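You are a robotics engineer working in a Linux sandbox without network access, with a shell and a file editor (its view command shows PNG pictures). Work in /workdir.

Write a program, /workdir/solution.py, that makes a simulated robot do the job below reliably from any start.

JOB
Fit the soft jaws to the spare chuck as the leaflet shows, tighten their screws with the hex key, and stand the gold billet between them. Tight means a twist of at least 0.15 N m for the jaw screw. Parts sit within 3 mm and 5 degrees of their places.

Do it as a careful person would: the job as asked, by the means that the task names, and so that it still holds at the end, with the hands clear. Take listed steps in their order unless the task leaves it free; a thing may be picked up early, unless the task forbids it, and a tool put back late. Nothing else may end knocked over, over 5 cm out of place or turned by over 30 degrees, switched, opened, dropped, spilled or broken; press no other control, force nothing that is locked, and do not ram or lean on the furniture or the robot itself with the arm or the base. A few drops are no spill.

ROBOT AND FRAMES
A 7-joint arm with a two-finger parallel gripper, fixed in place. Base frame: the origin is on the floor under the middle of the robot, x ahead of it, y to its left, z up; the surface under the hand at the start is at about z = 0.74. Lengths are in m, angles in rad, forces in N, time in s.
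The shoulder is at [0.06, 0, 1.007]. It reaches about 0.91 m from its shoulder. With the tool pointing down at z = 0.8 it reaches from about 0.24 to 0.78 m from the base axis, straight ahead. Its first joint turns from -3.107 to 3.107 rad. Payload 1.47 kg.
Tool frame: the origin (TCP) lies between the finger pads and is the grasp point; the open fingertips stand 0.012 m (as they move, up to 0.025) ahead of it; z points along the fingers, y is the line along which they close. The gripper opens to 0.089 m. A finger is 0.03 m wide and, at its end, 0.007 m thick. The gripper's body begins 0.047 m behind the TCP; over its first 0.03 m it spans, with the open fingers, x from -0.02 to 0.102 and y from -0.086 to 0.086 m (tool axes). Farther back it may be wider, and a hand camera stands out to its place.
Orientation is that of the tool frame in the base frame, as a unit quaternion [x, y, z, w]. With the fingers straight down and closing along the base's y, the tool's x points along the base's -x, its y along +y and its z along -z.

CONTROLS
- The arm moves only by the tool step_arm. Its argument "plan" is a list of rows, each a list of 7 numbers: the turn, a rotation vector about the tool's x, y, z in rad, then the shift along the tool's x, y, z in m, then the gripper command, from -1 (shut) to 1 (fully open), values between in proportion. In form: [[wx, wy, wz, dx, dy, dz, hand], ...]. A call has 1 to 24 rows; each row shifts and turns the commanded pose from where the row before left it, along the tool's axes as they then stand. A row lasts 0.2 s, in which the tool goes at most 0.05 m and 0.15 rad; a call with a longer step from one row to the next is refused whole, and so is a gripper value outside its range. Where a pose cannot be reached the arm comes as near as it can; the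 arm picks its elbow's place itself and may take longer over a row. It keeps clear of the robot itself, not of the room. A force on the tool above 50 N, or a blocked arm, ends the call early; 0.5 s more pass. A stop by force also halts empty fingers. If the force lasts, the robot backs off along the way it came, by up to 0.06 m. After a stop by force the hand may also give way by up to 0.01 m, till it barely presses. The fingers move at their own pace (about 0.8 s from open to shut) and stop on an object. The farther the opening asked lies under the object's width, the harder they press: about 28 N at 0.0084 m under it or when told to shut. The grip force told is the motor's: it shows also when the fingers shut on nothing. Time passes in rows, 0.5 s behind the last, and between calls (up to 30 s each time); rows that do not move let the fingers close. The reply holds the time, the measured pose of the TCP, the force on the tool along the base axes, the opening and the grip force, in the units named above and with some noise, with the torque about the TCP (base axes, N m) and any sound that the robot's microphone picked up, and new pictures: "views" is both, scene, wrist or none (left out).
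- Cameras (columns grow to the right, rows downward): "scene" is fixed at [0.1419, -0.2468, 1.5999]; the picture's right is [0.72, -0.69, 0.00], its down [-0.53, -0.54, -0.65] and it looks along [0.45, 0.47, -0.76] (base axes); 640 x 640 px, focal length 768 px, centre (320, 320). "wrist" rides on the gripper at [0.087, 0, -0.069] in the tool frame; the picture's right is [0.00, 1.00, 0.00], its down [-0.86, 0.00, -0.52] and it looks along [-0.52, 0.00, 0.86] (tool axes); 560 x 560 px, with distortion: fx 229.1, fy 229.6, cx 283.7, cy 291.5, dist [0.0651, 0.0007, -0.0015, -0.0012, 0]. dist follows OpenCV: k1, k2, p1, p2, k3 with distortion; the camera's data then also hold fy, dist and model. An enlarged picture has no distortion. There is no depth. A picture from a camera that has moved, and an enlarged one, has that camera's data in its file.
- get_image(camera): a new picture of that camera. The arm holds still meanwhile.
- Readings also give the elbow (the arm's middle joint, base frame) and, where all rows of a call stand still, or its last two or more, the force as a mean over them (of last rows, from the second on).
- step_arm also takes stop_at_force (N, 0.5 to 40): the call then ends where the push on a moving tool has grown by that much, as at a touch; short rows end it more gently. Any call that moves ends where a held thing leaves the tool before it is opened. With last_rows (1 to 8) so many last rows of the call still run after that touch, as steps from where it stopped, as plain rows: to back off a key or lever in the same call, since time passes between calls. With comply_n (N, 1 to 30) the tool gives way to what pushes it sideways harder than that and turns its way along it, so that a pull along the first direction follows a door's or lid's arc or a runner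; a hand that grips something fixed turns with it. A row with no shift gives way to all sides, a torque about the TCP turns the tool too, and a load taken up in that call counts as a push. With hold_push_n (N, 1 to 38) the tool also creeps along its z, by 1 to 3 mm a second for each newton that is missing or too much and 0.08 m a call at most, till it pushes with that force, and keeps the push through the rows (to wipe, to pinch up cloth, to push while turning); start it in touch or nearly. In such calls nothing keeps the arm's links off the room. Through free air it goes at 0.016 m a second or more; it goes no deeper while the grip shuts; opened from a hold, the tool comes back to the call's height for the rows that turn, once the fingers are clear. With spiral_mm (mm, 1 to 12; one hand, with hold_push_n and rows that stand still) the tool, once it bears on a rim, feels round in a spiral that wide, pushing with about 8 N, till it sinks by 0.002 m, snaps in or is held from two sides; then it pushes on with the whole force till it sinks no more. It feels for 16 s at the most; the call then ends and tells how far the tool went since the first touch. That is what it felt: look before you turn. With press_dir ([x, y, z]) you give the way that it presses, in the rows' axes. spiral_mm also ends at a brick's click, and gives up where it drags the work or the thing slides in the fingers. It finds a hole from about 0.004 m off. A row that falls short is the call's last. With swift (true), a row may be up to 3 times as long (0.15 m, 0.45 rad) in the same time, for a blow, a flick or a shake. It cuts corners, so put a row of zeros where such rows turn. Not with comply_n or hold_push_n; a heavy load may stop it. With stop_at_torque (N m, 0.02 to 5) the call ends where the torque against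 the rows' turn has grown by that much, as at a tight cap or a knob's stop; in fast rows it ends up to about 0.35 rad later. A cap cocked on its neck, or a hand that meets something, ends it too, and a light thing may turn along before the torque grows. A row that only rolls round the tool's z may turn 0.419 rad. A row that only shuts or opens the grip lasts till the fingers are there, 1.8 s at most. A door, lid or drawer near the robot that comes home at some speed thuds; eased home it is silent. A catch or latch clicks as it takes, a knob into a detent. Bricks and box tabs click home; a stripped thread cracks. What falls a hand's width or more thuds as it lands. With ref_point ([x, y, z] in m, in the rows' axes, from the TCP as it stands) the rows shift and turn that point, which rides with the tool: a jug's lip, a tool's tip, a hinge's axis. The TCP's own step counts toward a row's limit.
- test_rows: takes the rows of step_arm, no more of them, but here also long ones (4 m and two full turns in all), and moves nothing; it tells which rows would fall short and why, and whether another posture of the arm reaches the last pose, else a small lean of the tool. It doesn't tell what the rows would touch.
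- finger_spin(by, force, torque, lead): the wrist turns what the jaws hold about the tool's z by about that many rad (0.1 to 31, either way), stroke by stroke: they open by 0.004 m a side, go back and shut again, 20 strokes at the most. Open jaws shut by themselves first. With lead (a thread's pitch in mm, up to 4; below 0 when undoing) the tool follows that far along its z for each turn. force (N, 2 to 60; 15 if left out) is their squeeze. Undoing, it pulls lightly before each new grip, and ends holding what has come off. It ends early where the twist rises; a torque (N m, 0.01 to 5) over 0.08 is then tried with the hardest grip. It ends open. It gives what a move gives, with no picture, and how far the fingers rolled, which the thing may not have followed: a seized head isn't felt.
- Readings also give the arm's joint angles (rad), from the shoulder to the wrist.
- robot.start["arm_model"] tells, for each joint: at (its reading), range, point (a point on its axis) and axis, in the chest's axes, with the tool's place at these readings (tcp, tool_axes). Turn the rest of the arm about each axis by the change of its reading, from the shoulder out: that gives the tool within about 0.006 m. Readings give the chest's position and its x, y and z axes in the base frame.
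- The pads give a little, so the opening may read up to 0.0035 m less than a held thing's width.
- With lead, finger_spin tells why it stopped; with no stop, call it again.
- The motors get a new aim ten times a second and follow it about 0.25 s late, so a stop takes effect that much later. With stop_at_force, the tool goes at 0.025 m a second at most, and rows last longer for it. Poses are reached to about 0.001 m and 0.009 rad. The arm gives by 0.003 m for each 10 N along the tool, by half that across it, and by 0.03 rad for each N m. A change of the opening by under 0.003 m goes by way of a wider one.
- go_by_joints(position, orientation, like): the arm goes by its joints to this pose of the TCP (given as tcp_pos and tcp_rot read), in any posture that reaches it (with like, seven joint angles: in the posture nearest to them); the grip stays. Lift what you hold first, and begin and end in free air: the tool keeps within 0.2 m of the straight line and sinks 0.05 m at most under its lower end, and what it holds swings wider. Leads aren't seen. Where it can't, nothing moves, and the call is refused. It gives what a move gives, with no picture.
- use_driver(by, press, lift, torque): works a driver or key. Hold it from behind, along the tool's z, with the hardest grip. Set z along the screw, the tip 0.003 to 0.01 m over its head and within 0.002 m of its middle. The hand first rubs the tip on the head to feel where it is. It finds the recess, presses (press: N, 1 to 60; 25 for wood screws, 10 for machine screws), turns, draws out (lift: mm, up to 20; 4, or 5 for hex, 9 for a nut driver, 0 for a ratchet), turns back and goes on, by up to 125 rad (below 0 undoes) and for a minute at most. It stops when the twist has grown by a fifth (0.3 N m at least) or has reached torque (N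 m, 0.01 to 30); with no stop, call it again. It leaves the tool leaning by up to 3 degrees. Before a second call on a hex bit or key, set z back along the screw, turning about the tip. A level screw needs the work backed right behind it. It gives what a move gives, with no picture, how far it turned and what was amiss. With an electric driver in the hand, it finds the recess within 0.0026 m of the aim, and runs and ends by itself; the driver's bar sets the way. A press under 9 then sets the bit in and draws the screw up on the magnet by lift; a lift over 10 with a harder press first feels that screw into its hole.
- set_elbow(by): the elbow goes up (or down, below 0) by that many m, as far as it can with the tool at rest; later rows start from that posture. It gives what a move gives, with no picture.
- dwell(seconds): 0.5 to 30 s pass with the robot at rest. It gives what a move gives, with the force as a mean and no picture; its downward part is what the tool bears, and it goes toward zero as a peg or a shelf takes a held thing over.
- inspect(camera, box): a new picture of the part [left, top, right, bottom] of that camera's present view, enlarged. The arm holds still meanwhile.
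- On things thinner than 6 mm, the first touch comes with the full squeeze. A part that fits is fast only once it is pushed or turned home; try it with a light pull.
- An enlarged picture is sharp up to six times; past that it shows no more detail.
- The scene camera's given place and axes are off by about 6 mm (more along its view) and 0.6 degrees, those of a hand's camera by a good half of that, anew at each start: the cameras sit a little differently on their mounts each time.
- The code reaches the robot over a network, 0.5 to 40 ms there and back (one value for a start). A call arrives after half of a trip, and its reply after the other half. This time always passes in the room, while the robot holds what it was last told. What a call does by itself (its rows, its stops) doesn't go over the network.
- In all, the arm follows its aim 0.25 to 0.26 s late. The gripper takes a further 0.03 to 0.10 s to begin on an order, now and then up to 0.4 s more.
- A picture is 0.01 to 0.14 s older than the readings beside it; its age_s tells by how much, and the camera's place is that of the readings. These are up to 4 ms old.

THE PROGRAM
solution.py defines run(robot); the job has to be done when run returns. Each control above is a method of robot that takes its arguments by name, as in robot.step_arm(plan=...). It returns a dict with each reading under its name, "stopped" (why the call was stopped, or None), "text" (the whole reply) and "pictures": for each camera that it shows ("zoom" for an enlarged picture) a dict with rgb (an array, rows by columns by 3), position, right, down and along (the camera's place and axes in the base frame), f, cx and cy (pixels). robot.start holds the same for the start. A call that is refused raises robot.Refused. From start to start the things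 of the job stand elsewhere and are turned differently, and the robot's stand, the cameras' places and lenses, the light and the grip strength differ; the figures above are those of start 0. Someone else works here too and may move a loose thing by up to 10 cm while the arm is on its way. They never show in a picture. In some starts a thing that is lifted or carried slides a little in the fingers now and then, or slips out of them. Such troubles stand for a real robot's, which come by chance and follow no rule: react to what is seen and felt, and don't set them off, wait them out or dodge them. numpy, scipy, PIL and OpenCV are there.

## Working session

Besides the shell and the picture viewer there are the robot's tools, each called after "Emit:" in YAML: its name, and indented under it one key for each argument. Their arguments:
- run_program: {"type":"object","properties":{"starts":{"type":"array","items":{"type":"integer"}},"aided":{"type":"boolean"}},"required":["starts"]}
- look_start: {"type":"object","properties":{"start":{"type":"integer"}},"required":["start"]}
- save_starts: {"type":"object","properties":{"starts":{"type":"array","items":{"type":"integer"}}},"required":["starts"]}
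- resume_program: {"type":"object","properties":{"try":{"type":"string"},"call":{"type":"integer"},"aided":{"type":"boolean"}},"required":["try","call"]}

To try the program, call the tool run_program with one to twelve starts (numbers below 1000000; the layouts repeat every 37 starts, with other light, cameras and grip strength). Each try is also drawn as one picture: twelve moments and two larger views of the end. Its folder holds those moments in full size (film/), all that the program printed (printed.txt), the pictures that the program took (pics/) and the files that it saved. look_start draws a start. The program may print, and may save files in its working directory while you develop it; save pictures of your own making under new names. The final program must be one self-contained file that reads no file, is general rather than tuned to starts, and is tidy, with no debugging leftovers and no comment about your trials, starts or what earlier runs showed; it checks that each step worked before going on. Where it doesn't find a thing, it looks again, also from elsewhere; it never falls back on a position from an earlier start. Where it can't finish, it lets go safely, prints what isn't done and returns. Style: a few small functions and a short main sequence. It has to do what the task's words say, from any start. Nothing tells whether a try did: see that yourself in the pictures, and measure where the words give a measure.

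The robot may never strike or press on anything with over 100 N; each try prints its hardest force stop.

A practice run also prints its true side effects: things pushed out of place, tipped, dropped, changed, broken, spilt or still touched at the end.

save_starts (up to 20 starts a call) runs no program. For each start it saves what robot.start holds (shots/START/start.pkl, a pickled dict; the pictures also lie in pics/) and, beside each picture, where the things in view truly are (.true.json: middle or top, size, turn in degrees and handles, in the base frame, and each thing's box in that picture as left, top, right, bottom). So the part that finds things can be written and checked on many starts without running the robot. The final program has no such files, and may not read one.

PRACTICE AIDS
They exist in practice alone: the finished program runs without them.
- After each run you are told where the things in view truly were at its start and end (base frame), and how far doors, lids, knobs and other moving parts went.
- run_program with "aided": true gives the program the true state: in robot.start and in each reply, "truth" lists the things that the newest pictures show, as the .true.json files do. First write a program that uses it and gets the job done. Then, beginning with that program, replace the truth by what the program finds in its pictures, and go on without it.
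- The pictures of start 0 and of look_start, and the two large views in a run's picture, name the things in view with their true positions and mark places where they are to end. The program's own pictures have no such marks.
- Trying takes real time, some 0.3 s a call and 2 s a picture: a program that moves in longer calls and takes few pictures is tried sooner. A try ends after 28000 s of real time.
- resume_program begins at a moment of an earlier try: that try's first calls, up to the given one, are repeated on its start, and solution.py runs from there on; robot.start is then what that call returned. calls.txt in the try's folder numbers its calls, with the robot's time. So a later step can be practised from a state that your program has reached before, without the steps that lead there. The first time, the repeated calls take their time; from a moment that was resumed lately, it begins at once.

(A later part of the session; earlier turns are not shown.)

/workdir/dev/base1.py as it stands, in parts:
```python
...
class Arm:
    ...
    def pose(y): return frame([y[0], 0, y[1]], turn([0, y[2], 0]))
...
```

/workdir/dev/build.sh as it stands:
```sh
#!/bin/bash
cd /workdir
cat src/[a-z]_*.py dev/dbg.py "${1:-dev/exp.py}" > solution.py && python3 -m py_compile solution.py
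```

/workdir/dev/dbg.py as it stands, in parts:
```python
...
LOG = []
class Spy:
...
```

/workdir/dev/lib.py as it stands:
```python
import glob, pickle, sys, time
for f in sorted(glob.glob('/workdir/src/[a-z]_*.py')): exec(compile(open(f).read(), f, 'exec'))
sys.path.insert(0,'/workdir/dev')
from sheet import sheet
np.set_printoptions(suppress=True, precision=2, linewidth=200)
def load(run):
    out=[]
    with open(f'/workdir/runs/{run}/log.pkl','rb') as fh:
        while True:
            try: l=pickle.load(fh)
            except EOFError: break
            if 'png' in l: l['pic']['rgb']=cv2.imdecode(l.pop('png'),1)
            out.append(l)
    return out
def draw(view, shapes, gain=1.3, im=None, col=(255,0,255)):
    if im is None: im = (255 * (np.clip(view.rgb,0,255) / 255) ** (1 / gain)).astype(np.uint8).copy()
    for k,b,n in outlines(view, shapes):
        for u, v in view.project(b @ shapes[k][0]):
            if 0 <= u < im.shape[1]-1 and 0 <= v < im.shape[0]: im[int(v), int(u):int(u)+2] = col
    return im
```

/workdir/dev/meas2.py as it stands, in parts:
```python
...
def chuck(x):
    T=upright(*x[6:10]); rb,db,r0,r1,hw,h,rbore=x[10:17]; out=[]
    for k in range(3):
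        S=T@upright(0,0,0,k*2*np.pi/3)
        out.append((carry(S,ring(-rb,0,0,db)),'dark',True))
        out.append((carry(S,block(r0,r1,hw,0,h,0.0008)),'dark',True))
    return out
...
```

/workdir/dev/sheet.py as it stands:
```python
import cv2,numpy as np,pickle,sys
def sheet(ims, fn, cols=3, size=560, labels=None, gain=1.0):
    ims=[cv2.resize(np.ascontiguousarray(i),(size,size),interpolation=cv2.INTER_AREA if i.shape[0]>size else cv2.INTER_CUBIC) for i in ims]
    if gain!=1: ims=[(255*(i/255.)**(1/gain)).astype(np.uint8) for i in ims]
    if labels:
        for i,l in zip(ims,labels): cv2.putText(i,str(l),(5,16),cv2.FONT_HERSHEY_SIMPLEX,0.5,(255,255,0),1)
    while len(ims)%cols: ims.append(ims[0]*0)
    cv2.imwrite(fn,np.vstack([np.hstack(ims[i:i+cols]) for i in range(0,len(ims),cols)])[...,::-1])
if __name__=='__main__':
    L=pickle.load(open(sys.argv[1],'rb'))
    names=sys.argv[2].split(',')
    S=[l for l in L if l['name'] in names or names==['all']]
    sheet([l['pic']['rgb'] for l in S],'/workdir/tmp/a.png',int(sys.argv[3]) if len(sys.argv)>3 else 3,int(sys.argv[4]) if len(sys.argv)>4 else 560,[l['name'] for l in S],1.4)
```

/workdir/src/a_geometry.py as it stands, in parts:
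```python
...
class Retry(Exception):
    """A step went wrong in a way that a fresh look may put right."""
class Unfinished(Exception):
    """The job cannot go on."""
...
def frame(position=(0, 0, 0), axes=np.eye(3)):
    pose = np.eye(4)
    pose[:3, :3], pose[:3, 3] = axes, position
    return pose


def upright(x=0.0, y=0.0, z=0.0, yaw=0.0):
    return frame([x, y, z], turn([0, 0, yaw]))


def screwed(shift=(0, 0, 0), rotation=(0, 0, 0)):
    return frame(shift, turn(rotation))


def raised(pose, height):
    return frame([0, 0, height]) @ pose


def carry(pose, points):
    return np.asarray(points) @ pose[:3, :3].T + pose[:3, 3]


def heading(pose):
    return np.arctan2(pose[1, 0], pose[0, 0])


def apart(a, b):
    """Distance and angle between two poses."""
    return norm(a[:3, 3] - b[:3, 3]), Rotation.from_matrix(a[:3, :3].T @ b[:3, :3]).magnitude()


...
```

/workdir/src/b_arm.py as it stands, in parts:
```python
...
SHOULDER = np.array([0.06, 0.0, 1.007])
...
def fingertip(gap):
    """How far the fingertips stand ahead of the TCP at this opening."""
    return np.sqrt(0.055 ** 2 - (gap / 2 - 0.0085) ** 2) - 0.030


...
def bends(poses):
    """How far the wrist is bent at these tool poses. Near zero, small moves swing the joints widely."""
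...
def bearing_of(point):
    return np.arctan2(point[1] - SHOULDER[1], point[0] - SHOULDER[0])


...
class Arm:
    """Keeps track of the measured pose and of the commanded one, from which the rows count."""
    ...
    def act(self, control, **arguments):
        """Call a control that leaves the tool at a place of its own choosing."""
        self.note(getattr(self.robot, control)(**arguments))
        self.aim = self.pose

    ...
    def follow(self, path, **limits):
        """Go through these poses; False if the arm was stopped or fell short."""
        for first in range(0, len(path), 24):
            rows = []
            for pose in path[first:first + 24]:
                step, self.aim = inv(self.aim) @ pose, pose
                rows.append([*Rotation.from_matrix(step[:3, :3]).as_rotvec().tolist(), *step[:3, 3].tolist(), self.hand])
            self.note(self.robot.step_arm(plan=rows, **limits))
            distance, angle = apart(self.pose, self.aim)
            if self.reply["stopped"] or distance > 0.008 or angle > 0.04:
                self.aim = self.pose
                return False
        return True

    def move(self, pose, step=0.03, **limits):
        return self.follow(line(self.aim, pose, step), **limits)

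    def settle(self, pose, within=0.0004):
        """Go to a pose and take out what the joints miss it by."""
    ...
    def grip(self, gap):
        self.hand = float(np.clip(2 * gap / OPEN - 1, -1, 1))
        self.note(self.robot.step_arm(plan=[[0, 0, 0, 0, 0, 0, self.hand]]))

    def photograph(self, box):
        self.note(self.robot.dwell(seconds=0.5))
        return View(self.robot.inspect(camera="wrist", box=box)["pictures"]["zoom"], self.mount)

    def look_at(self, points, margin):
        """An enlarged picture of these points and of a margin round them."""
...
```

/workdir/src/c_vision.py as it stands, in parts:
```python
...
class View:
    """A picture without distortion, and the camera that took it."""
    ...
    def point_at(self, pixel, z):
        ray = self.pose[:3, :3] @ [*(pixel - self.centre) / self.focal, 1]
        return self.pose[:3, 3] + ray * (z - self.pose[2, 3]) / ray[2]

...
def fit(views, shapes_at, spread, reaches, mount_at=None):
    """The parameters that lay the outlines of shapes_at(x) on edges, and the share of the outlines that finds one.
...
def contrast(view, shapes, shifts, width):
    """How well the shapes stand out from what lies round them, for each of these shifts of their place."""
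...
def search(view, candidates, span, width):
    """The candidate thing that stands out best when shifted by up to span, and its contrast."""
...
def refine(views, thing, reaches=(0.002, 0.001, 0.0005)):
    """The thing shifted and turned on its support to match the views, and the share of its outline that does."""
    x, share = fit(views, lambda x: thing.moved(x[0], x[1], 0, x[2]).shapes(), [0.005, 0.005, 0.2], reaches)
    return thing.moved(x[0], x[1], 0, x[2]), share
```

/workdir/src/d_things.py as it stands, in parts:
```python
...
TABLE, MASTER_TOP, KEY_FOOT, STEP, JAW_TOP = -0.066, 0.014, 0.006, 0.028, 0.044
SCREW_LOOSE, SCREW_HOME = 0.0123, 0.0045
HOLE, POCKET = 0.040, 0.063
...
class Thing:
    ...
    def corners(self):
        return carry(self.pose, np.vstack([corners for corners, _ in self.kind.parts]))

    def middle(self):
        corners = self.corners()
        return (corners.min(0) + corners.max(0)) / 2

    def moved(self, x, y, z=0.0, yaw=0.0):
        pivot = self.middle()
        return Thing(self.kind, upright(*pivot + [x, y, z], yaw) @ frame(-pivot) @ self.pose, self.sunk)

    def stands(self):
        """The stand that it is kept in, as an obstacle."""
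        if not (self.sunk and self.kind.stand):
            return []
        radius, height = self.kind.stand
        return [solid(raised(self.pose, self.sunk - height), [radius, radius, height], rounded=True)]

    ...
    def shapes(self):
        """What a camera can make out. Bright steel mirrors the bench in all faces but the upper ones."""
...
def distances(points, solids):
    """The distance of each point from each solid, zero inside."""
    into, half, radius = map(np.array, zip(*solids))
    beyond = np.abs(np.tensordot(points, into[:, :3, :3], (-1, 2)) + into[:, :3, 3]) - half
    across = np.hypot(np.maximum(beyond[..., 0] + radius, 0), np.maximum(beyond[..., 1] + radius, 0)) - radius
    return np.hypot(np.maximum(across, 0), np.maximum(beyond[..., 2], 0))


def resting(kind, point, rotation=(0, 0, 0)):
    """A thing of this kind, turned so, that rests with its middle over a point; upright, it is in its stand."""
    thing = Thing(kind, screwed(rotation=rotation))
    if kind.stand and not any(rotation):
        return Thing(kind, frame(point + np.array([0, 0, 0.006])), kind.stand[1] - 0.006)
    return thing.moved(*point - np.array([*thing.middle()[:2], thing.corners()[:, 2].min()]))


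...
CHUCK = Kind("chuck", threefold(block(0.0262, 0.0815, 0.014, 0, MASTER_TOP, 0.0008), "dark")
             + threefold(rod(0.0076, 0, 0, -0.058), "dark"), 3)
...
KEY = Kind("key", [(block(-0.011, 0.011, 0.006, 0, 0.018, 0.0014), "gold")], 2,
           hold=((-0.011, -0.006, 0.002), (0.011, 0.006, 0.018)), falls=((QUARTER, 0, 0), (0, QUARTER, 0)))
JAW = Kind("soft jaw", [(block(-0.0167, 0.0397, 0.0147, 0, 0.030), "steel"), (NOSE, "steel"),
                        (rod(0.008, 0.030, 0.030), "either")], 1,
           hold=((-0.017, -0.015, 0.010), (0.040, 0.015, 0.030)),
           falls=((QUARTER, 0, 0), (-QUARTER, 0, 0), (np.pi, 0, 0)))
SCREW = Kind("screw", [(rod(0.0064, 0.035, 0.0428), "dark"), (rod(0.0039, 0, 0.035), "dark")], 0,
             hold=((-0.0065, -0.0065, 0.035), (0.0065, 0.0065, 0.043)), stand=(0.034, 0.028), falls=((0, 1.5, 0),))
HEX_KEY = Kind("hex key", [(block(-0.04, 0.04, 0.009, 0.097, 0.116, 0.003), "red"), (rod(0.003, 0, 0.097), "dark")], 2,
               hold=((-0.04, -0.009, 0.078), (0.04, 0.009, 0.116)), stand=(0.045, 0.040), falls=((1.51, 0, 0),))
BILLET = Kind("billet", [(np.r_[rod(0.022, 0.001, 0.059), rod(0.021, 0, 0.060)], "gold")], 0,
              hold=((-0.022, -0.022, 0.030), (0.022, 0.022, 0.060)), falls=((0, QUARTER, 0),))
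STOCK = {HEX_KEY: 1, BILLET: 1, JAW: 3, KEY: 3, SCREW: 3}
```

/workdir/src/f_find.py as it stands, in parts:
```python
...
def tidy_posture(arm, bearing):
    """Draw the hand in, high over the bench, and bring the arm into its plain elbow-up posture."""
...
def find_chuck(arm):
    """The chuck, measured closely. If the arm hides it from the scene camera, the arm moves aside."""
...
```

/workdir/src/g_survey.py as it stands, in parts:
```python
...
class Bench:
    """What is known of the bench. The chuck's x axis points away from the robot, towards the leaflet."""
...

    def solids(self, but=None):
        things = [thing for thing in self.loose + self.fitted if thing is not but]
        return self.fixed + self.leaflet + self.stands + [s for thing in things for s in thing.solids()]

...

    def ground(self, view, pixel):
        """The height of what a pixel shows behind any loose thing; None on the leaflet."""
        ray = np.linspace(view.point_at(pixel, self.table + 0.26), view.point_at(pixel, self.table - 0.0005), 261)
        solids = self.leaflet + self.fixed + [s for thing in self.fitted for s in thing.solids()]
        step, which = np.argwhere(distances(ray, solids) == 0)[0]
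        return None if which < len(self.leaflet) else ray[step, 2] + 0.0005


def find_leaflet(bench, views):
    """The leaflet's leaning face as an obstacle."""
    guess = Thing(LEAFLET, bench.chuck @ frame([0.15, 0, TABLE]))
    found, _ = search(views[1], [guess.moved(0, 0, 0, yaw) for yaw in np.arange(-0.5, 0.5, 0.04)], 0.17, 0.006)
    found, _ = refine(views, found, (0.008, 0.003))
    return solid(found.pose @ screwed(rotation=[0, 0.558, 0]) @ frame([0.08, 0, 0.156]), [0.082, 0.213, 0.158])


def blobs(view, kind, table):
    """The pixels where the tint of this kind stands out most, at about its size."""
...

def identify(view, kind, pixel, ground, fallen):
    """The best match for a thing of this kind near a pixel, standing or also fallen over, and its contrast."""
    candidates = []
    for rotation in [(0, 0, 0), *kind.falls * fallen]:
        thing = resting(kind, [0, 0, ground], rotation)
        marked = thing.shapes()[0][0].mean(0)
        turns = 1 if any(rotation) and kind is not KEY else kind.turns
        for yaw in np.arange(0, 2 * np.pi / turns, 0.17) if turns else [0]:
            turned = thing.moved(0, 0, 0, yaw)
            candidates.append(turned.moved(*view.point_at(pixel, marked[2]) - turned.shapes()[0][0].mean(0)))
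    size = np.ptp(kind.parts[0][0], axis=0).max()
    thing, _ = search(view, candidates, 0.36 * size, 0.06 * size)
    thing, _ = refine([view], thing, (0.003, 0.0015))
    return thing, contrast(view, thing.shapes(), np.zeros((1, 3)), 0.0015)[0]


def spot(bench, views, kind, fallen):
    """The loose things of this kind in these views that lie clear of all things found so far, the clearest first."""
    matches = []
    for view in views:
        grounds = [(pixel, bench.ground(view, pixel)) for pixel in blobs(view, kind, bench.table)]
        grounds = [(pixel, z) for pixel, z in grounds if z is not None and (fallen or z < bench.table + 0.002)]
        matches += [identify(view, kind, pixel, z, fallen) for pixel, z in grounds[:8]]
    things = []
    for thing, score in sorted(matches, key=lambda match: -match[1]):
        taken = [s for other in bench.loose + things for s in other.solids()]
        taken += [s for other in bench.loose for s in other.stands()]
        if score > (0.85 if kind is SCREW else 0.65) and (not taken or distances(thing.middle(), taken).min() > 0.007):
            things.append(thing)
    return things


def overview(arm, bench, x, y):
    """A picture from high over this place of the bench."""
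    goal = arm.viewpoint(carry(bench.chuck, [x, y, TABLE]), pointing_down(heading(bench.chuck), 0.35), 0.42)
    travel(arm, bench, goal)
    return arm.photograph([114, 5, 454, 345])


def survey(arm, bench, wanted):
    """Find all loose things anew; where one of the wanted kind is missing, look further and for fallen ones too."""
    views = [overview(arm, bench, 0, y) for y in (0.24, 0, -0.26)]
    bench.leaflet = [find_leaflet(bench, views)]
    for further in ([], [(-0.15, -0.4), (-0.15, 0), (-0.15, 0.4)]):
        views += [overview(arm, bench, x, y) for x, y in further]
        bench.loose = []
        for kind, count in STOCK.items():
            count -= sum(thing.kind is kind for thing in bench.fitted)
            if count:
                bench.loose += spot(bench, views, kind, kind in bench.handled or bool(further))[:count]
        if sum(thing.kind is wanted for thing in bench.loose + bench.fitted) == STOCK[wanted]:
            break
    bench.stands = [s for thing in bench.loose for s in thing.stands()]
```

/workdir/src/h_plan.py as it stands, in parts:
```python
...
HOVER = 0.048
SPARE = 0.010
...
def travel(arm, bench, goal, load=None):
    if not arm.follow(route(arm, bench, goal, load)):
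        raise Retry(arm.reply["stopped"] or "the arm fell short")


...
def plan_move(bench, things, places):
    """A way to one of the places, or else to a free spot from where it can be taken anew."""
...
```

```bash
cd /workdir/dev && sleep 60; cat ../tmp/tsurvey.txt; python3 tsurvey.py 0 019_start{30,20,26,27,28,29,31,32,33,34,35,36}
```

```text
016_start0 leaf [136. -19.] 2 | hex | bil | sof | key | scr  hex r 0.691 rel 82 11s
016_start3 leaf [232.  85.] -5 | hex | bil | sof | key | scr  hex r 0.692 rel 84 14s
016_start7 leaf [152. -28.] -15 | hex | bil | sof | key | scr  hex r 0.695 rel 80 17s
016_start23 leaf [ 227. -110.] 7 | hex | bil | sof | key | scr (320.4,0) (386.9,0) N=5  hex r 0.745 rel -63 21s
017_start1 leaf [200.  11.] 6 | hex | bil | sof | key | scr  hex r 0.658 rel 74 26s
017_start2 leaf [173.  81.] -2 | hex | bil | sof | key | scr  hex r 0.567 rel -55 72s
017_start4 leaf [141. -55.] 2 | hex | bil | sof | key | scr  hex r 0.684 rel -69 21s
017_start5 leaf [220.  32.] -10 | hex | bil | sof | key | scr  hex r 0.677 rel -69 11s
017_start6 leaf [149. -13.] 2 | hex | bil | sof | key | scr  hex r 0.703 rel 87 9s
017_start8 leaf [119.   4.] 3 | hex | bil | sof | key | scr  hex r 0.581 rel -82 10s
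017_start9 leaf [190. -38.] -12 | hex | bil | sof | key | scr  hex r 0.623 rel -62 11s
017_start10 leaf [177. -18.] -17 | hex | bil | sof | key | scr  hex r 0.533 rel -32 12s
017_start11 leaf [150.  32.] 14 | hex | bil | sof | key | scr  hex r 0.820 rel 69 11s
019_start30 leaf [215.  85.] -7 | hex N=0 | bil | sof | key | scr  hex r 0.688 rel -1 13s
019_start20 leaf [181.  49.] 16 | hex | bil | sof | key | scr  hex r 0.496 rel -34 11s
019_start26 leaf [155.  -3.] 2 | hex | bil | sof | key | scr  hex r 0.517 rel 86 12s
019_start27 leaf [168.  32.] -7 | hex | bil | sof | key | scr  hex r 0.636 rel -47 13s
019_start28 leaf [175.  40.] -17 | hex | bil | sof | key | scr  hex r 0.780 rel 90 13s
019_start29 leaf [203.  48.] -9 | hex | bil | sof | key | scr  hex r 0.582 rel -73 13s
019_start31 leaf [183.  14.] -7 | hex | bil | sof | key (1.9,-10) | scr  hex r 0.724 rel -78 13s
019_start32 leaf [111.  91.] 2 | hex | bil | sof | key | scr  hex r 0.683 rel -40 12s
019_start33 leaf [181.  48.] 14 | hex | bil | sof | key | scr  hex r 0.550 rel -78 13s
019_start34 leaf [175.   5.] -13 | hex | bil | sof | key | scr  hex r 0.591 rel 82 13s
019_start35 leaf [148.  68.] -2 | hex | bil | sof | key | scr  hex r 0.645 rel -51 13s
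019_start36 leaf [247. -20.] -2 | hex | bil | sof | key | scr  hex r 0.569 rel 83 11s
```

```bash
cd /workdir/dev && cat > t.py <<'E'
from lib import *
L=load('019_start30'); M,F=pickle.load(open('../runs/019_start30/cal2.pkl','rb'))
views=[View(l['pic'],M) for l in L[7:10]]
b=Bench(Thing(CHUCK,F)); b.leaflet=[find_leaflet(b,views)]
v=views[2]
for p in blobs(v,HEX_KEY,b.table)[:5]:
    z=b.ground(v,p); print(p,z)
    if z: 
        th,s=identify(v,HEX_KEY,p,z,0); print(th.middle(),s)
sheet([draw(v,[])for v in views[1:]],'../tmp/a.png',2,560)
E
python3 t.py; tail -12 ../tmp/tsurvey.txt
```

```text
[378.5   0.5] 0.7398263921679635
[ 0.81 -0.15  0.8 ] 0.4788208
[182.5 203.5] 0.7398263921679635
[ 0.68 -0.01  0.8 ] 0.0969549
[148.5 307.5] 0.7398263921679635
[0.63 0.01 0.8 ] 0.27150273
[288.5  74.5] 0.7398263921679635
[ 0.78 -0.1   0.8 ] 0.20851974
[ 16.5 190.5] 0.7398263921679635
[0.7  0.12 0.8 ] 0.22941892
017_start12 leaf [129.  43.] -1 | hex | bil | sof | key | scr  hex r 0.640 rel 74 13s
017_start13 leaf [176. 129.] -14 | hex | bil | sof | key | scr (346.5,0) (330.1,0) N=5  hex r 0.637 rel -65 12s
017_start14 leaf [202.   6.] -7 | hex | bil | sof | key | scr  hex r 0.530 rel -63 12s
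018_start15 leaf [160. -43.] -4 | hex | bil | sof | key | scr (375.8,0) N=4  hex r 0.847 rel -55 13s
018_start16 leaf [219.  23.] 8 | hex | bil | sof | key (1.4,-7) | scr  hex r 0.692 rel 82 14s
018_start17 leaf [189. -31.] 18 | hex | bil | sof | key (0.6,-10) | scr  hex r 0.513 rel -81 13s
018_start18 leaf [133.  18.] 2 | hex | bil | sof | key | scr  hex r 0.656 rel -86 14s
018_start19 leaf [230.  90.] 4 | hex | bil | sof | key | scr  hex r 0.680 rel 57 14s
018_start21 leaf [ 204. -111.] 11 | hex | bil | sof | key | scr  hex r 0.646 rel -68 11s
018_start22 leaf [ 174. -142.] 6 | hex | bil | sof | key | scr  hex r 0.692 rel -52 13s
018_start24 leaf [151.  12.] 0 | hex | bil | sof | key | scr  hex r 0.559 rel 81 13s
018_start25 leaf [233.  31.] 4 | hex | bil | sof | key | scr  hex r 0.719 rel -82 14s
```

View /workdir/tmp/a.png

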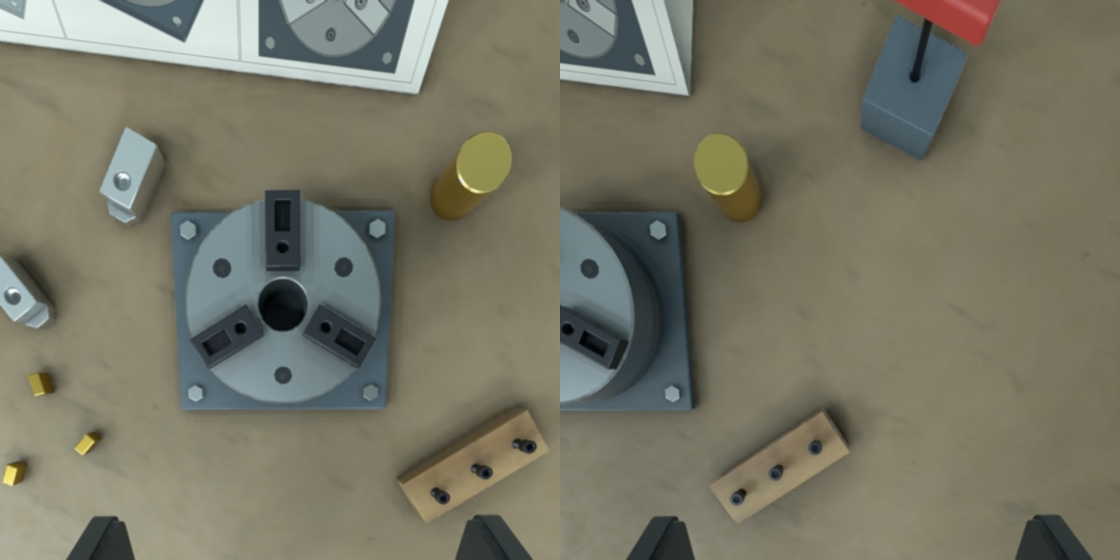

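```bash
cd /workdir && python3 - <<'E'
p='src/g_survey.py'; s=open(p).read()
s=s.replace('''    views = [overview(arm, bench, 0, y) for y in (0.24, 0, -0.26)]''','''    views = [overview(arm, bench, x, y) for x, y in ((0, 0.24), (0, 0), (0.1, -0.28), (-0.06, -0.26))]''')
s=s.replace('''    def solids(self, but=None):''','''    def places(self, kind):
        """The places on the chuck that still lack a thing of this kind."""
        out, foot, sunk = PLACES[kind]
        places = [Thing(kind, self.chuck @ upright(yaw=k * 2 * np.pi / 3) @ frame([out, 0, foot]), sunk)
                  for k in range(STOCK[kind])]
        return [place for place in places
                if not any(thing.kind is kind and apart(thing.pose, place.pose)[0] < 0.02 for thing in self.fitted)]

    def solids(self, but=None):''')
open(p,'w').write(s)
p='src/d_things.py'; s=open(p).read()
s=s.replace('''STOCK = {HEX_KEY: 1, BILLET: 1, JAW: 3, KEY: 3, SCREW: 3}
''','''STOCK = {HEX_KEY: 1, BILLET: 1, JAW: 3, KEY: 3, SCREW: 3}
# Distance from the chuck's middle, height of the foot, and how much of the thing is hidden there.
PLACES = {KEY: (POCKET, KEY_FOOT, MASTER_TOP - KEY_FOOT), JAW: (HOLE, MASTER_TOP, 0.0),
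          SCREW: (HOLE, SCREW_LOOSE, JAW_TOP - SCREW_LOOSE), BILLET: (0.0, STEP, 0.0)}
''')
open(p,'w').write(s)
E
cd dev && cat > tplan.py <<'E'
from lib import *
KN={k.name:k for k in STOCK}
def bench_of(n):
    F,leaf,things=pickle.load(open(f'../tmp/layout{n}.pkl','rb'))
    b=Bench(Thing(CHUCK,F)); b.leaflet=leaf; b.loose=[Thing(KN[k],p,s) for k,p,s in things]
    if n==30: b.loose.append(resting(HEX_KEY,np.array([0.819,-0.147,b.table])).moved(0,0,0,np.radians(-115)))
    b.stands=[s for th in b.loose for s in th.stands()]
    return b
def tell(plan,final):
    P=plan.thing.pose@plan.grasp; G=plan.goal.pose@plan.grasp
    tilt=np.degrees(np.arccos(np.clip(-P[2,2],-1,1))); deep=np.max(plan.thing.kind.hold,0)[2]-carry(plan.grasp,[0,0,fingertip(plan.width)])[2]
    if final and tilt<1 and min(bends(np.array([P,G])))>0.3: return f'{plan.thing.kind.name[:3]}{deep*1000:.0f} '
    return f'{plan.thing.kind.name[:3]}[{"" if final else "S "}t{tilt:.0f} w{plan.width*1000:.0f} d{deep*1000:.0f} b{np.degrees(bends(np.array([P,G]))).round()}] '
if __name__=='__main__':
  for n in map(int,sys.argv[1:]):
    b=bench_of(n); out=f'{n}: '; t=time.time()
    for kind in (KEY,JAW,SCREW,BILLET):
        for _ in range(8):
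            if not b.places(kind): break
            things=[th for th in b.loose if th.kind is kind]
            try: plan,final=plan_move(b,things,b.places(kind))
            except Retry as e:
                th=min(things, key=lambda thing: norm(thing.middle() - SHOULDER))
                out+=f'FAIL({kind.name} r{norm((th.middle()-SHOULDER)[:2]):.3f} rel{(np.degrees(heading(th.pose)-bearing_of(th.middle()))+90)%180-90:.0f}) '; b.loose.remove(th); b.fitted.append(b.places(kind)[0]); continue
            out+=tell(plan,final); b.loose.remove(plan.thing); (b.fitted if final else b.loose).append(plan.goal)
    print(out,f'{time.time()-t:.0f}s',flush=True)
E
(OMP_NUM_THREADS=1 python3 tplan.py $(seq 0 18) > ../tmp/p1.txt 2>&1 &) ; OMP_NUM_THREADS=1 python3 tplan.py $(seq 19 36) > ../tmp/p2.txt 2>&1; sleep 15; cat ../tmp/p1.txt ../tmp/p2.txt
```

```text
0: key8 key8 key[t10 w12 d5 b[55. 53.]] sof20 sof[t10 w30 d23 b[54. 58.]] sof[S t50 w30 d15 b[31. 41.]] sof20 scr8 scr8 scr8 bil30  14s
1: key8 key8 key8 sof20 sof[t10 w30 d23 b[56. 54.]] sof[t20 w30 d21 b[50. 74.]] scr8 scr8 scr8 bil30  17s
2: key8 key8 key8 sof[t10 w30 d23 b[54. 45.]] sof[t10 w30 d22 b[59. 59.]] sof[S t30 w57 d11 b[35.  9.]] sof20 scr8 scr8 scr8 bil30  17s
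3: key8 key8 key8 sof20 sof20 sof[t10 w30 d23 b[51. 58.]] scr8 scr8 scr8 bil30  13s
4: key8 key8 key8 sof20 sof[t10 w30 d22 b[65. 59.]] sof[t10 w57 d10 b[58. 66.]] scr8 scr8 scr8 bil30  14s
5: key8 key8 key8 sof20 sof[t10 w30 d23 b[54. 39.]] sof[t20 w30 d22 b[55. 60.]] scr8 scr8 scr8 bil30  14s
6: key8 key8 key8 sof20 sof20 sof18 scr8 scr8 scr8 bil30  14s
7: key8 key8 key8 sof20 sof[t10 w30 d23 b[64. 55.]] sof[S t40 w30 d18 b[48. 32.]] sof20 scr8 scr8 scr8 bil30  14s
8: key8 key8 key8 sof20 sof[t10 w30 d23 b[59. 42.]] sof[S t30 w30 d19 b[36. 27.]] sof20 scr8 scr8 scr8 bil30  17s
9: key8 key8 key8 sof20 sof[t10 w30 d23 b[54. 54.]] sof[S t25 w30 d21 b[50. 27.]] sof20 scr8 scr8 scr8 bil30  18s
10: key8 key8 key8 sof20 sof20 sof[t10 w30 d23 b[60. 50.]] scr8 scr8 scr8 bil30  15s
11: key8 key8 key8 sof20 sof[t10 w30 d23 b[50. 64.]] sof[t10 w30 d23 b[57. 65.]] scr8 scr8 scr8 bil30  14s
12: key8 key8 key8 sof20 sof[t10 w30 d23 b[59. 54.]] sof[S t30 w30 d20 b[39. 27.]] sof20 scr8 scr8 scr8 bil30  13s
13: key8 key8 key8 sof20 sof[t20 w30 d21 b[53. 64.]] sof[t10 w57 d11 b[61. 42.]] scr8 scr8 scr8 bil30  14s
14: key8 key8 key8 sof[t10 w30 d23 b[56. 39.]] sof[t20 w30 d22 b[62. 27.]] sof[S t30 w30 d19 b[35. 27.]] sof20 scr8 scr8 scr8 bil30  14s
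15: key8 key8 FAIL(key r0.512 rel76) sof20 sof20 sof20 scr8 scr8 scr8 bil30  18s
16: key8 key8 key8 sof20 sof20 sof16 scr8 scr8 scr8 bil30  14s
17: key8 key8 key[t20 w12 d3 b[53. 58.]] sof20 sof[S t35 w30 d18 b[45. 29.]] sof20 sof[S t50 w57 d2 b[31. 38.]] sof20 scr8 scr8 scr8 bil30  17s
19: key8 key8 key[t10 w22 d4 b[57. 36.]] sof20 sof[t20 w57 d8 b[41. 35.]] sof[S t40 w30 d17 b[40. 32.]] sof20 scr8 scr8 scr8 bil30  12s
20: key8 key8 key8 sof20 sof20 sof[S t35 w30 d18 b[30. 29.]] sof20 scr8 scr8 scr8 bil30  17s
21: key8 key8 key8 sof[t10 w30 d23 b[56. 43.]] sof[t10 w30 d22 b[60. 55.]] sof[t20 w30 d21 b[44. 74.]] scr8 scr8 scr8 bil30  15s
22: key8 key8 key8 sof[t10 w30 d22 b[62. 43.]] sof[t20 w30 d21 b[51. 37.]] sof[t20 w30 d22 b[59. 65.]] scr8 scr8 scr8 bil30  14s
23: key8 key8 key8 sof20 sof[t10 w30 d23 b[53. 42.]] sof[t20 w30 d21 b[48. 64.]] scr8 scr8 scr8 bil30  14s
24: key8 key8 key[t10 w12 d4 b[60. 53.]] sof20 sof[t10 w30 d23 b[56. 42.]] sof[S t30 w30 d19 b[36. 27.]] sof20 scr8 scr8 scr8 bil30  14s
25: key8 key8 key8 sof[t10 w30 d23 b[53. 41.]] sof[t10 w30 d22 b[61. 39.]] sof[t20 w30 d21 b[45. 60.]] scr8 scr8 scr8 bil30  12s
26: key8 key8 key8 sof20 sof[t10 w30 d23 b[57. 40.]] sof[t20 w30 d22 b[50. 59.]] scr8 scr8 scr8 bil30  12s
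27: key8 key8 key[t20 w12 d3 b[47. 59.]] sof20 sof[S t25 w30 d20 b[46. 27.]] sof20 sof[S t50 w30 d12 b[44. 42.]] sof20 scr8 scr8 scr8 bil30  14s
28: key8 key8 key8 sof20 sof20 sof[t10 w30 d23 b[56. 58.]] scr8 scr8 scr8 bil30  13s
29: key8 key8 key8 sof20 sof[t10 w30 d23 b[55. 54.]] sof[t20 w57 d8 b[47. 35.]] scr8 scr8 scr8 bil30  13s
30: key8 key8 key8 sof[t10 w30 d23 b[51. 45.]] sof[t20 w30 d21 b[57. 64.]] sof[S t30 w30 d20 b[36. 27.]] sof20 scr8 scr8 scr8 bil30  17s
31: key8 key8 key8 sof[t10 w30 d23 b[51. 48.]] sof[t20 w30 d21 b[48. 64.]] sof[S t25 w30 d20 b[45. 27.]] sof20 scr8 scr8 scr8 bil30  16s
32: key8 key8 key8 sof20 sof20 sof[S t30 w30 d16 b[44. 27.]] sof20 scr8 scr8 scr8 bil[t10 w44 d27 b[62. 72.]]  18s
33: key8 key8 key8 sof20 sof[t10 w30 d23 b[58. 54.]] sof[t10 w30 d23 b[58. 61.]] scr8 scr8 scr8 bil30  15s
34: key8 key8 key8 sof20 sof[t20 w30 d22 b[52. 27.]] sof[S t30 w57 d7 b[43.  9.]] sof20 scr8 scr8 scr8 bil30  14s
35: key8 key8 key6 sof20 sof[t10 w30 d23 b[51. 42.]] sof[t20 w30 d21 b[38. 56.]] scr8 scr8 scr8 bil30  15s
36: key8 key8 key[t10 w22 d4 b[55. 36.]] sof20 sof[t20 w57 d8 b[39. 35.]] sof[S t50 w57 d2 b[24. 38.]] sof20 scr8 scr8 scr8 bil30  12s
```

```bash
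cd /workdir/dev && tail -2 ../tmp/p1.txt; cat > t.py <<'E'
from tplan import *
b=bench_of(15)
for th in b.loose: print(th.kind.name, (inv(b.chuck)@th.pose)[:3,3]*1000, np.degrees(heading(inv(b.chuck)@th.pose)).round())
L=load('018_start15'); M,F=pickle.load(open('../runs/018_start15/cal2.pkl','rb'))
sheet([draw(View(l['pic'],M),[])for l in L[6:8]],'../tmp/a.png',2,560)
E
python3 t.py
```

```text
17: key8 key8 key[t20 w12 d3 b[53. 58.]] sof20 sof[S t35 w30 d18 b[45. 29.]] sof20 sof[S t50 w57 d2 b[31. 38.]] sof20 scr8 scr8 scr8 bil30  17s
18: key8 key8 key8 sof[t10 w30 d23 b[65. 42.]] sof[t10 w30 d23 b[60. 54.]] sof[t20 w57 d11 b[56. 35.]] scr8 scr8 scr8 bil30  16s
hex key [ 165.35 -373.03  -60.  ] 97.0
billet [  65.74 -167.21  -66.  ] 20.0
soft jaw [ 95.36 254.32 -66.  ] 118.0
soft jaw [ 40.95 178.59 -66.  ] 6.0
soft jaw [-28.57 341.32 -66.  ] 20.0
key [-138.26  195.32  -66.  ] 38.0
key [-87.63 172.98 -66.  ] 92.0
key [ 30.03 234.49 -66.  ] 41.0
screw [ -96.62 -239.19  -60.  ] 7.0
screw [-107.42 -194.25  -60.  ] 37.0
screw [-75.97 180.62 -60.  ] -0.0
```

View /workdir/tmp/a.png

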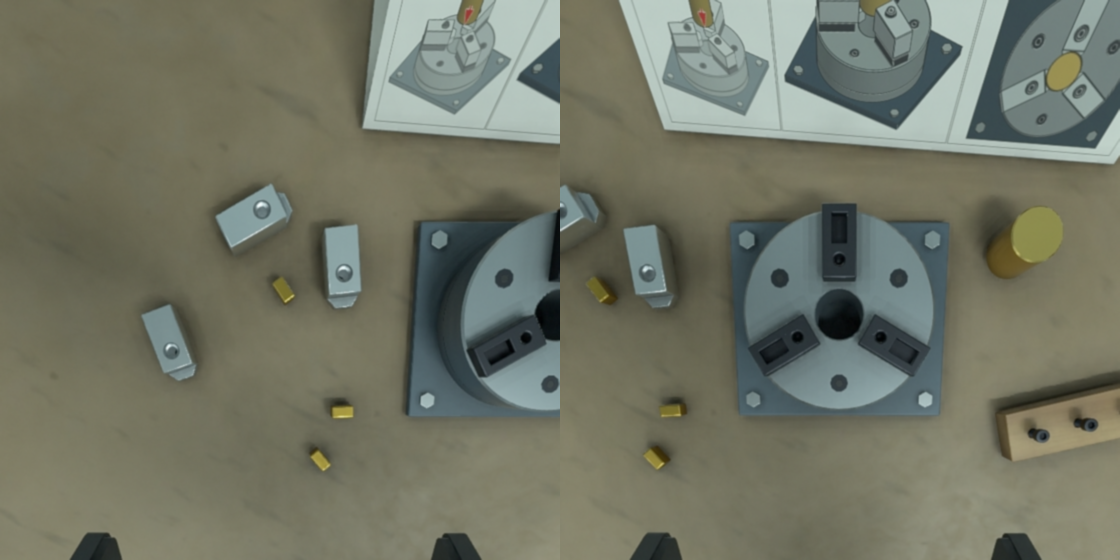

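```bash
cd /workdir && python3 - <<'E'
p='src/g_survey.py'; s=open(p).read()
old=s[s.index('    def ground(self, view, pixel):'):s.index('def find_leaflet')]
new='''    def ground(self, view, pixel):
        """The height of the support that a pixel shows; None if it shows the leaflet or a known loose thing."""
        ray = np.linspace(view.point_at(pixel, self.table + 0.26), view.point_at(pixel, self.table - 0.0005), 261)
        if distances(ray, self.leaflet + [s for thing in self.loose for s in thing.solids()]).min() < 0.002:
            return None
        supports = self.fixed + [s for thing in self.fitted for s in thing.solids()]
        return ray[np.argmax(distances(ray, supports).min(1) == 0), 2] + 0.0005


'''
s=s.replace(old,new)
open(p,'w').write(s)
E
cd dev && OMP_NUM_THREADS=1 python3 tsurvey.py 0 018_start15 017_start13 016_start23
```

```text
018_start15 leaf [160. -43.] -4 | hex | bil | sof | key | scr (375.8,0) N=4  hex r 0.847 rel -55 13s
017_start13 leaf [176. 129.] -14 | hex | bil | sof | key | scr  hex r 0.637 rel -65 11s
016_start23 leaf [ 227. -110.] 7 | hex | bil | sof | key | scr  hex r 0.745 rel -63 11s
```

```bash
cd /workdir/dev && cat > t.py <<'E'
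from lib import *
L=load('018_start15'); M,F=pickle.load(open('../runs/018_start15/cal2.pkl','rb'))
views=[View(l['pic'],M) for l in L[6:9]]
b=Bench(Thing(CHUCK,F)); b.leaflet=[find_leaflet(b,views)]
for kind,n in STOCK.items():
    if kind is not SCREW: b.loose+=spot(b,views,kind,0)[:n]
ims=[]
for v in views:
  for p in blobs(v,SCREW,b.table):
    z=b.ground(v,p)
    if z and z<b.table+.002:
        th,s=identify(v,SCREW,p,z,0)
        if s>0.7:
            print(p,(inv(b.chuck)@th.pose)[:3,3]*1000,s, v.rgb[int(p[1]),int(p[0])])
            im=draw(v,th.shapes()); u,w=p.astype(int); ims.append(cv2.resize(im[max(w-40,0):w+40,max(u-40,0):u+40],(240,240),interpolation=0))
sheet(ims,'../tmp/a.png',6,200)
E
python3 t.py
```

```text
[339.5 402.5] [-75.97 180.62 -60.  ] 0.8697027 [22.39 22.6  14.32]
[521.5 422.5] [ -96.62 -239.19  -60.  ] 0.99766195 [16.7  14.44  9.48]
[474.5 432.5] [-107.42 -194.25  -60.  ] 0.99672574 [18.15 17.48 12.65]
[116.5 401.5] [-75.73 159.63 -60.  ] 0.73699087 [20.1  20.81 13.44]
[209.5 435.5] [-107.   -195.09  -60.  ] 0.992681 [29.71 35.61 40.26]
[255.5 424.5] [ -96.4  -239.33  -60.  ] 0.96197355 [33.86 41.45 44.79]
[301.5 413.5] [ -85.67 -283.91  -60.  ] 0.8640668 [36.88 44.06 47.92]
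[303.5 380.5] [ -52.36 -288.69  -60.  ] 0.77020687 [33.43 32.88 23.58]
```

View /workdir/tmp/a.png

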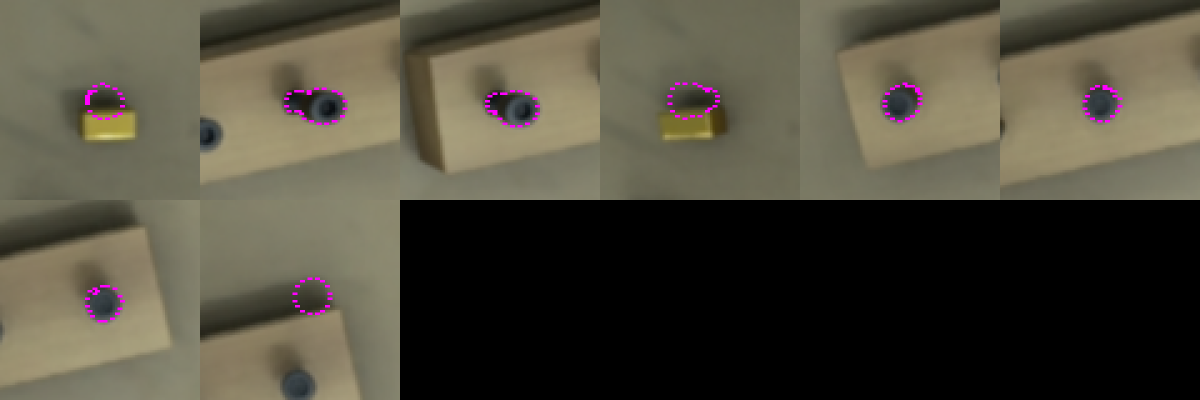

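```bash
cd /workdir/dev && cat > t.py <<'E'
from lib import *
import os
R=[]
for r in sys.argv[1:]:
    L=load(r); M,F=pickle.load(open(f'../runs/{r}/cal2.pkl','rb'))
    views=[View(l['pic'],M) for l in (L[7:10] if 'joints' in L[0] else L[6:9])]
    T=np.array([t['centre'] for l in L for t in l['truth'] if t['name']=='jaw screw'])
    b=Bench(Thing(CHUCK,F)); b.leaflet=pickle.load(open(f'../tmp/layout{int(r.split("start")[1])%37}.pkl','rb'))[1]
    for v in views:
        G=[(p,b.ground(v,p)) for p in blobs(v,SCREW,b.table)]
        for p,z in [(p,z) for p,z in G if z and z<b.table+.002][:8]:
            th,s=identify(v,SCREW,p,z,0)
            if s>0.6:
                head=th.shapes()[0][0]
                s2=contrast(v,[(head,'pale')],np.zeros((1,3)),0.002)[0]
                R.append((norm(T-th.middle(),axis=1).min()<0.005,s,s2))
R=np.array(R)
print('true',len(R[R[:,0]==1]),np.sort(R[R[:,0]==1,1])[:6],np.sort(R[R[:,0]==1,2])[:8])
F=R[R[:,0]==0]; print('false',len(F)); print(F[np.argsort(-F[:,2])][:8,1:].T)
E
(OMP_NUM_THREADS=1 python3 t.py 016_start{0,3,7,23} 017_start{1,2,4,5,6,8,9,10,11,12,13,14} 018_start{15,16} > ../tmp/p1.txt &); OMP_NUM_THREADS=1 python3 t.py 018_start{17,18,19,21,22,24,25} 019_start{30,20,26,27,28,29,31,32,33,34,35,36}; sleep 5; cat ../tmp/p1.txt
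```

```text
true 111 [0.72 0.85 0.92 0.92 0.92 0.94] [0.13 0.27 0.44 0.45 0.45 0.46 0.46 0.49]
false 97
[[0.68 0.79 0.76 0.71 0.75 0.82 0.78 0.74]
 [0.54 0.44 0.44 0.43 0.33 0.24 0.17 0.13]]
true 101 [0.73 0.86 0.92 0.93 0.93 0.95] [0.07 0.26 0.29 0.32 0.36 0.37 0.38 0.39]
false 135
[[0.77 0.64 0.87 0.77 0.87 0.83 0.65 0.65]
 [0.54 0.41 0.34 0.33 0.29 0.26 0.25 0.16]]
```

```bash
cd /workdir && python3 - <<'E'
p='src/g_survey.py'; s=open(p).read()
old=s[s.index('def identify('):s.index('def overview')]
new='''def identify(view, kind, pixel, ground, fallen):
    """The best match for a thing of this kind near a pixel, standing or also fallen over."""
    candidates = []
    for rotation in [(0, 0, 0), *kind.falls * fallen]:
        thing = resting(kind, [0, 0, ground], rotation)
        marked = thing.shapes()[0][0].mean(0)
        turns = 1 if any(rotation) and kind is not KEY else kind.turns
        for yaw in np.arange(0, 2 * np.pi / turns, 0.17) if turns else [0]:
            turned = thing.moved(0, 0, 0, yaw)
            candidates.append(turned.moved(*view.point_at(pixel, marked[2]) - turned.shapes()[0][0].mean(0)))
    size = np.ptp(kind.parts[0][0], axis=0).max()
    return refine([view], search(view, candidates, 0.36 * size, 0.06 * size)[0], (0.003, 0.0015))[0]


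def spot(bench, views, kind, fallen):
    """The loose things of this kind in these views that lie clear of all things found so far, the clearest first."""
    matches = []
    for view in views:
        grounds = [(pixel, bench.ground(view, pixel)) for pixel in blobs(view, kind, bench.table)]
        grounds = [(pixel, z) for pixel, z in grounds if z is not None and (fallen or z < bench.table + 0.002)]
        for pixel, z in grounds[:8]:
            thing = identify(view, kind, pixel, z, fallen)
            scores = np.array([contrast(other, thing.shapes(), np.zeros((1, 3)), 0.0015)[0] for other in views])
            if scores.max() > (0.85 if kind is SCREW else 0.65):
                matches.append((np.maximum(scores - 0.5, 0).sum(), thing))
    things = []
    for _, thing in sorted(matches, key=lambda match: -match[0]):
        taken = [s for other in bench.loose + things for s in other.solids()]
        taken += [s for other in bench.loose for s in other.stands()]
        if not taken or distances(thing.middle(), taken).min() > 0.007:
            things.append(thing)
    return things


'''
s=s.replace(old,new)
open(p,'w').write(s)
E
cd dev && OMP_NUM_THREADS=1 python3 tsurvey.py 0 018_start15 017_start13 019_start31 018_start17
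```

```text
018_start15 leaf [160. -43.] -4 | hex | bil | sof | key | scr (375.8,0) N=4  hex r 0.847 rel -55 14s
017_start13 leaf [176. 129.] -14 | hex | bil | sof | key (1.7,-7) | scr  hex r 0.637 rel -65 13s
019_start31 leaf [183.  14.] -7 | hex | bil | sof | key (1.9,-10) | scr  hex r 0.724 rel -78 13s
018_start17 leaf [189. -31.] 18 | hex | bil | sof | key (0.6,-10) | scr  hex r 0.513 rel -81 13s
```

```bash
cd /workdir && python3 - <<'E'
p='src/d_things.py'; s=open(p).read()
old=s[s.index("# Distance from the chuck's middle, height"):]
s=s.replace(old,'''# Distance from the chuck's middle, height of the foot, and how deep the thing engages there.
PLACES = {KEY: (POCKET, KEY_FOOT, 0.008), JAW: (HOLE, MASTER_TOP, 0.010),
          SCREW: (HOLE, SCREW_LOOSE, JAW_TOP - SCREW_LOOSE), BILLET: (0.0, STEP, JAW_TOP - STEP)}


''')
open(p,'w').write(s)
p='src/b_arm.py'; s=open(p).read()
s=s.replace('''    def photograph(self, box):''','''    def holds(self):
        return self.hand == -1 and self.gap > 0.003

    def photograph(self, box):''')
open(p,'w').write(s)
E
cat > src/i_handle.py <<'E'
# ---------------------------------------------------------------- handling

def relocate(arm, thing):
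    """Look closely at a thing that should be here, and measure where it is."""
    view = arm.look_at(thing.corners(), 0.015)
    yaws = np.arange(-0.24, 0.25, 0.08) if thing.kind.turns else [0]
    found, _ = search(view, [thing.moved(0, 0, 0, yaw) for yaw in yaws], 0.008, 0.001)
    found, share = refine([view], found)
    DEBUG("relocate", arm, thing, found, share)
    if share < 0.45:
        raise Retry(f"the {thing.kind.name} is not where it should be")
    return found


def check_hold(arm, held):
    """The held thing as the camera finds it between the fingers, where it can only slide and pitch."""
    def slid(x):
        return Thing(held.kind, screwed([x[0], 0, x[1]], [0, x[2], 0]) @ held.pose)

    def placed(x):
        return Thing(held.kind, arm.pose @ slid(x).pose)

    view = arm.look_at(placed(np.zeros(3)).corners(), 0.012)
    x, share = fit([view], lambda x: placed(x).shapes(), [0.003, 0.005, 0.05], (0.004, 0.002, 0.001, 0.0005))
    DEBUG("hold", arm, placed(np.zeros(3)), placed(x), share, x)
    return slid(x), share


def pick(arm, bench, plan):
    """Take a thing up; returns it as it lay and as it is held."""
    arm.grip(plan.width + SPARE)
    travel(arm, bench, raised(plan.thing.pose @ plan.grasp, HOVER))
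    thing = relocate(arm, plan.thing)
    goal = thing.pose @ plan.grasp
    arm.move(raised(goal, HOVER))
    if not arm.move(raised(goal, 0.001), stop_at_force=5):
        raise Retry(f"the fingers met something on the way to the {thing.kind.name}")
    arm.settle(goal)
    miss = inv(arm.pose) @ goal
    pitch = Rotation.from_matrix(miss[:3, :3]).as_rotvec() * [0, 1, 0]
    held = Thing(thing.kind, screwed(miss[:3, 3] * [1, 0, 1], pitch) @ inv(plan.grasp))
    arm.grip(0)
    bench.loose.remove(plan.thing)
    bench.handled.add(thing.kind)
    DEBUG("grip", arm, plan)
    if not -0.004 < arm.gap - plan.width < 0.002:
        arm.grip(arm.gap + SPARE)
        raise Retry(f"the fingers did not close on the {thing.kind.name}")
    if not arm.move(raised(goal, HOVER), 0.012) or not arm.holds():
        raise Retry(f"the {thing.kind.name} did not come up")
    return thing, held


def lower(arm, seat, depth):
    """Lower what is held into a seat of this depth, feeling for it if it catches; True if it went in."""
    if arm.move(raised(seat, depth + 0.003), stop_at_force=5):
        arm.settle(raised(seat, depth + 0.002))
        arm.move(raised(arm.aim, -depth - 0.006), 0.002, stop_at_force=5)
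    DEBUG("lowered", arm, seat)
    if depth and arm.pose[2, 3] - seat[2, 3] > 0.002 and arm.holds():
        arm.act("step_arm", plan=[[0, 0, 0, 0, 0, 0, arm.hand]] * 10, hold_push_n=8, spiral_mm=3,
                press_dir=(-arm.pose[2, :3]).tolist())
        arm.move(raised(seat, -0.004), 0.002, stop_at_force=3) if arm.pose[2, 3] - seat[2, 3] > 0.002 else None
        DEBUG("spiral", arm, seat)
    return not depth or arm.pose[2, 3] - seat[2, 3] < 0.004


def put(arm, bench, held, goal):
    """Carry the held thing to a place, seat it there and let go; returns it as it is then seen."""
    travel(arm, bench, raised(goal.pose @ inv(held.pose), HOVER), held)
    seen, share = check_hold(arm, held)
    if held.kind is HEX_KEY:
        held = seen
    seat = goal.pose @ inv(held.pose)
    arm.move(raised(seat, HOVER))
    if not lower(arm, seat, goal.sunk) or not arm.holds():
        arm.move(raised(seat, HOVER), 0.012)
        raise Retry(f"the {held.kind.name} did not go into its place")
    arm.grip(arm.gap + SPARE)
    arm.move(raised(arm.aim, HOVER), 0.012)
    return relocate(arm, goal)


def transfer(arm, bench, plan):
    """Carry out a plan. A thing that will not go in is put back."""
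    origin, held = pick(arm, bench, plan)
    try:
        return put(arm, bench, held, plan.goal)
    except Retry:
        if arm.holds():
            put(arm, bench, held, origin)
        raise


def loose(bench, kind):
    things = [thing for thing in bench.loose if thing.kind is kind]
    if not things:
        raise Retry(f"no loose {kind.name} is to be seen")
    return things


def fit_part(arm, bench, kind):
    """Bring one more thing of this kind to its place on the chuck."""
    for _ in range(4):
        plan, direct = plan_move(bench, loose(bench, kind), bench.places(kind))
        thing = transfer(arm, bench, plan)
        if direct:
            distance, angle = apart(thing.pose, plan.goal.pose)
            if distance > 0.0025 or (kind.turns and angle > 0.09):
                raise Retry(f"the {kind.name} does not sit right")
            bench.fitted.append(thing)
            return
        bench.loose.append(thing)
    raise Retry(f"the {kind.name} was not brought to the chuck")


E
cat > src/j_job.py <<'E'
# ---------------------------------------------------------------- the job

def withdraw(arm, bench):
    """Lift the hand clear of everything."""
    arm.move(raised(arm.aim, 0.03), 0.012)
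    tidy_posture(arm, heading(bench.chuck))


def persist(arm, bench, kind, step):
    """Do a step with things of this kind; after a mishap, look over the bench anew and try again."""
    for attempt in range(6):
        try:
            if attempt:
                withdraw(arm, bench)
            if attempt or not bench.leaflet:
                survey(arm, bench, kind)
            return step(arm, bench, kind)
        except Retry as mishap:
            print(f"{mishap}; looking again")
    raise Unfinished(f"the step with the {kind.name} failed again and again")


def run(robot):
    arm = Arm(robot)
    bench = Bench(find_chuck(arm))
    for kind in (KEY, JAW, SCREW):
        while bench.places(kind):
            persist(arm, bench, kind, fit_part)
    persist(arm, bench, BILLET, fit_part)
    withdraw(arm, bench)
E
cat >> dev/dbg.py <<'E'
NAMES = {KEY: 'brass drive key', JAW: 'soft jaw', SCREW: 'jaw screw', HEX_KEY: 'red-handled hex key', BILLET: 'anodized setting billet'}
MID = {KEY: [0, 0, .009], JAW: [.0063, 0, .015], SCREW: [0, 0, .0215], HEX_KEY: [0, 0, .058], BILLET: [0, 0, .03]}
def vs_truth(thing):
    T = [t for t in (LOG[-1]['truth'] or []) if t['name'] == NAMES[thing.kind]]
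    if not T: return None
    c = carry(thing.pose, MID[thing.kind]); t = min(T, key=lambda t: norm(c - t['centre']))
    dy = (np.degrees(heading(thing.pose)) - t['yaw'] + 90) % 180 - 90 if thing.kind.turns else 0
    return np.r_[(c - t['centre']) * 1000, dy].round(1)
def DEBUG(what, arm, *a):
    n = f'{arm.robot.n} t{arm.reply["t"]:.0f}'
    if what in ('relocate', 'hold'):
        with open('things.pkl', 'ab') as fh: pickle.dump((what, len(LOG) - 1, a[0].kind.name, a[0].pose, a[0].sunk, a[1].pose, arm.mount, arm.pose), fh)
    if what == 'relocate':
        print(n, 'see', a[0].kind.name, 'moved', ((a[1].pose - a[0].pose)[:2, 3] * 1000).round(1), f'{np.degrees(apart(a[0].pose, a[1].pose)[1]):.1f} share {a[2]:.2f} err', vs_truth(a[1]))
    elif what == 'hold':
        print(n, '  hold', (a[3] * [1000, 1000, 57.3]).round(1), f'share {a[2]:.2f} err0', vs_truth(a[0]), 'err', vs_truth(a[1]))
    elif what == 'grip':
        print(n, f'  grip gap {arm.gap*1000:.1f}/{a[0].width*1000:.0f} tilt {np.degrees(np.arccos(min(1,-arm.pose[2,2]))):.0f} J', np.round(arm.joints, 1))
    elif what in ('lowered', 'spiral'):
        print(n, ' ', what, ((arm.pose - a[0])[:3, 3] * 1000).round(1), 'F', arm.reply['contact_force'])
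    else: print(n, what, *a)
E
cat > dev/exp.py <<'E'
_run = run
def run(robot):
    _run(Spy(robot))
E
dev/build.sh
```

```text
(no output)
```

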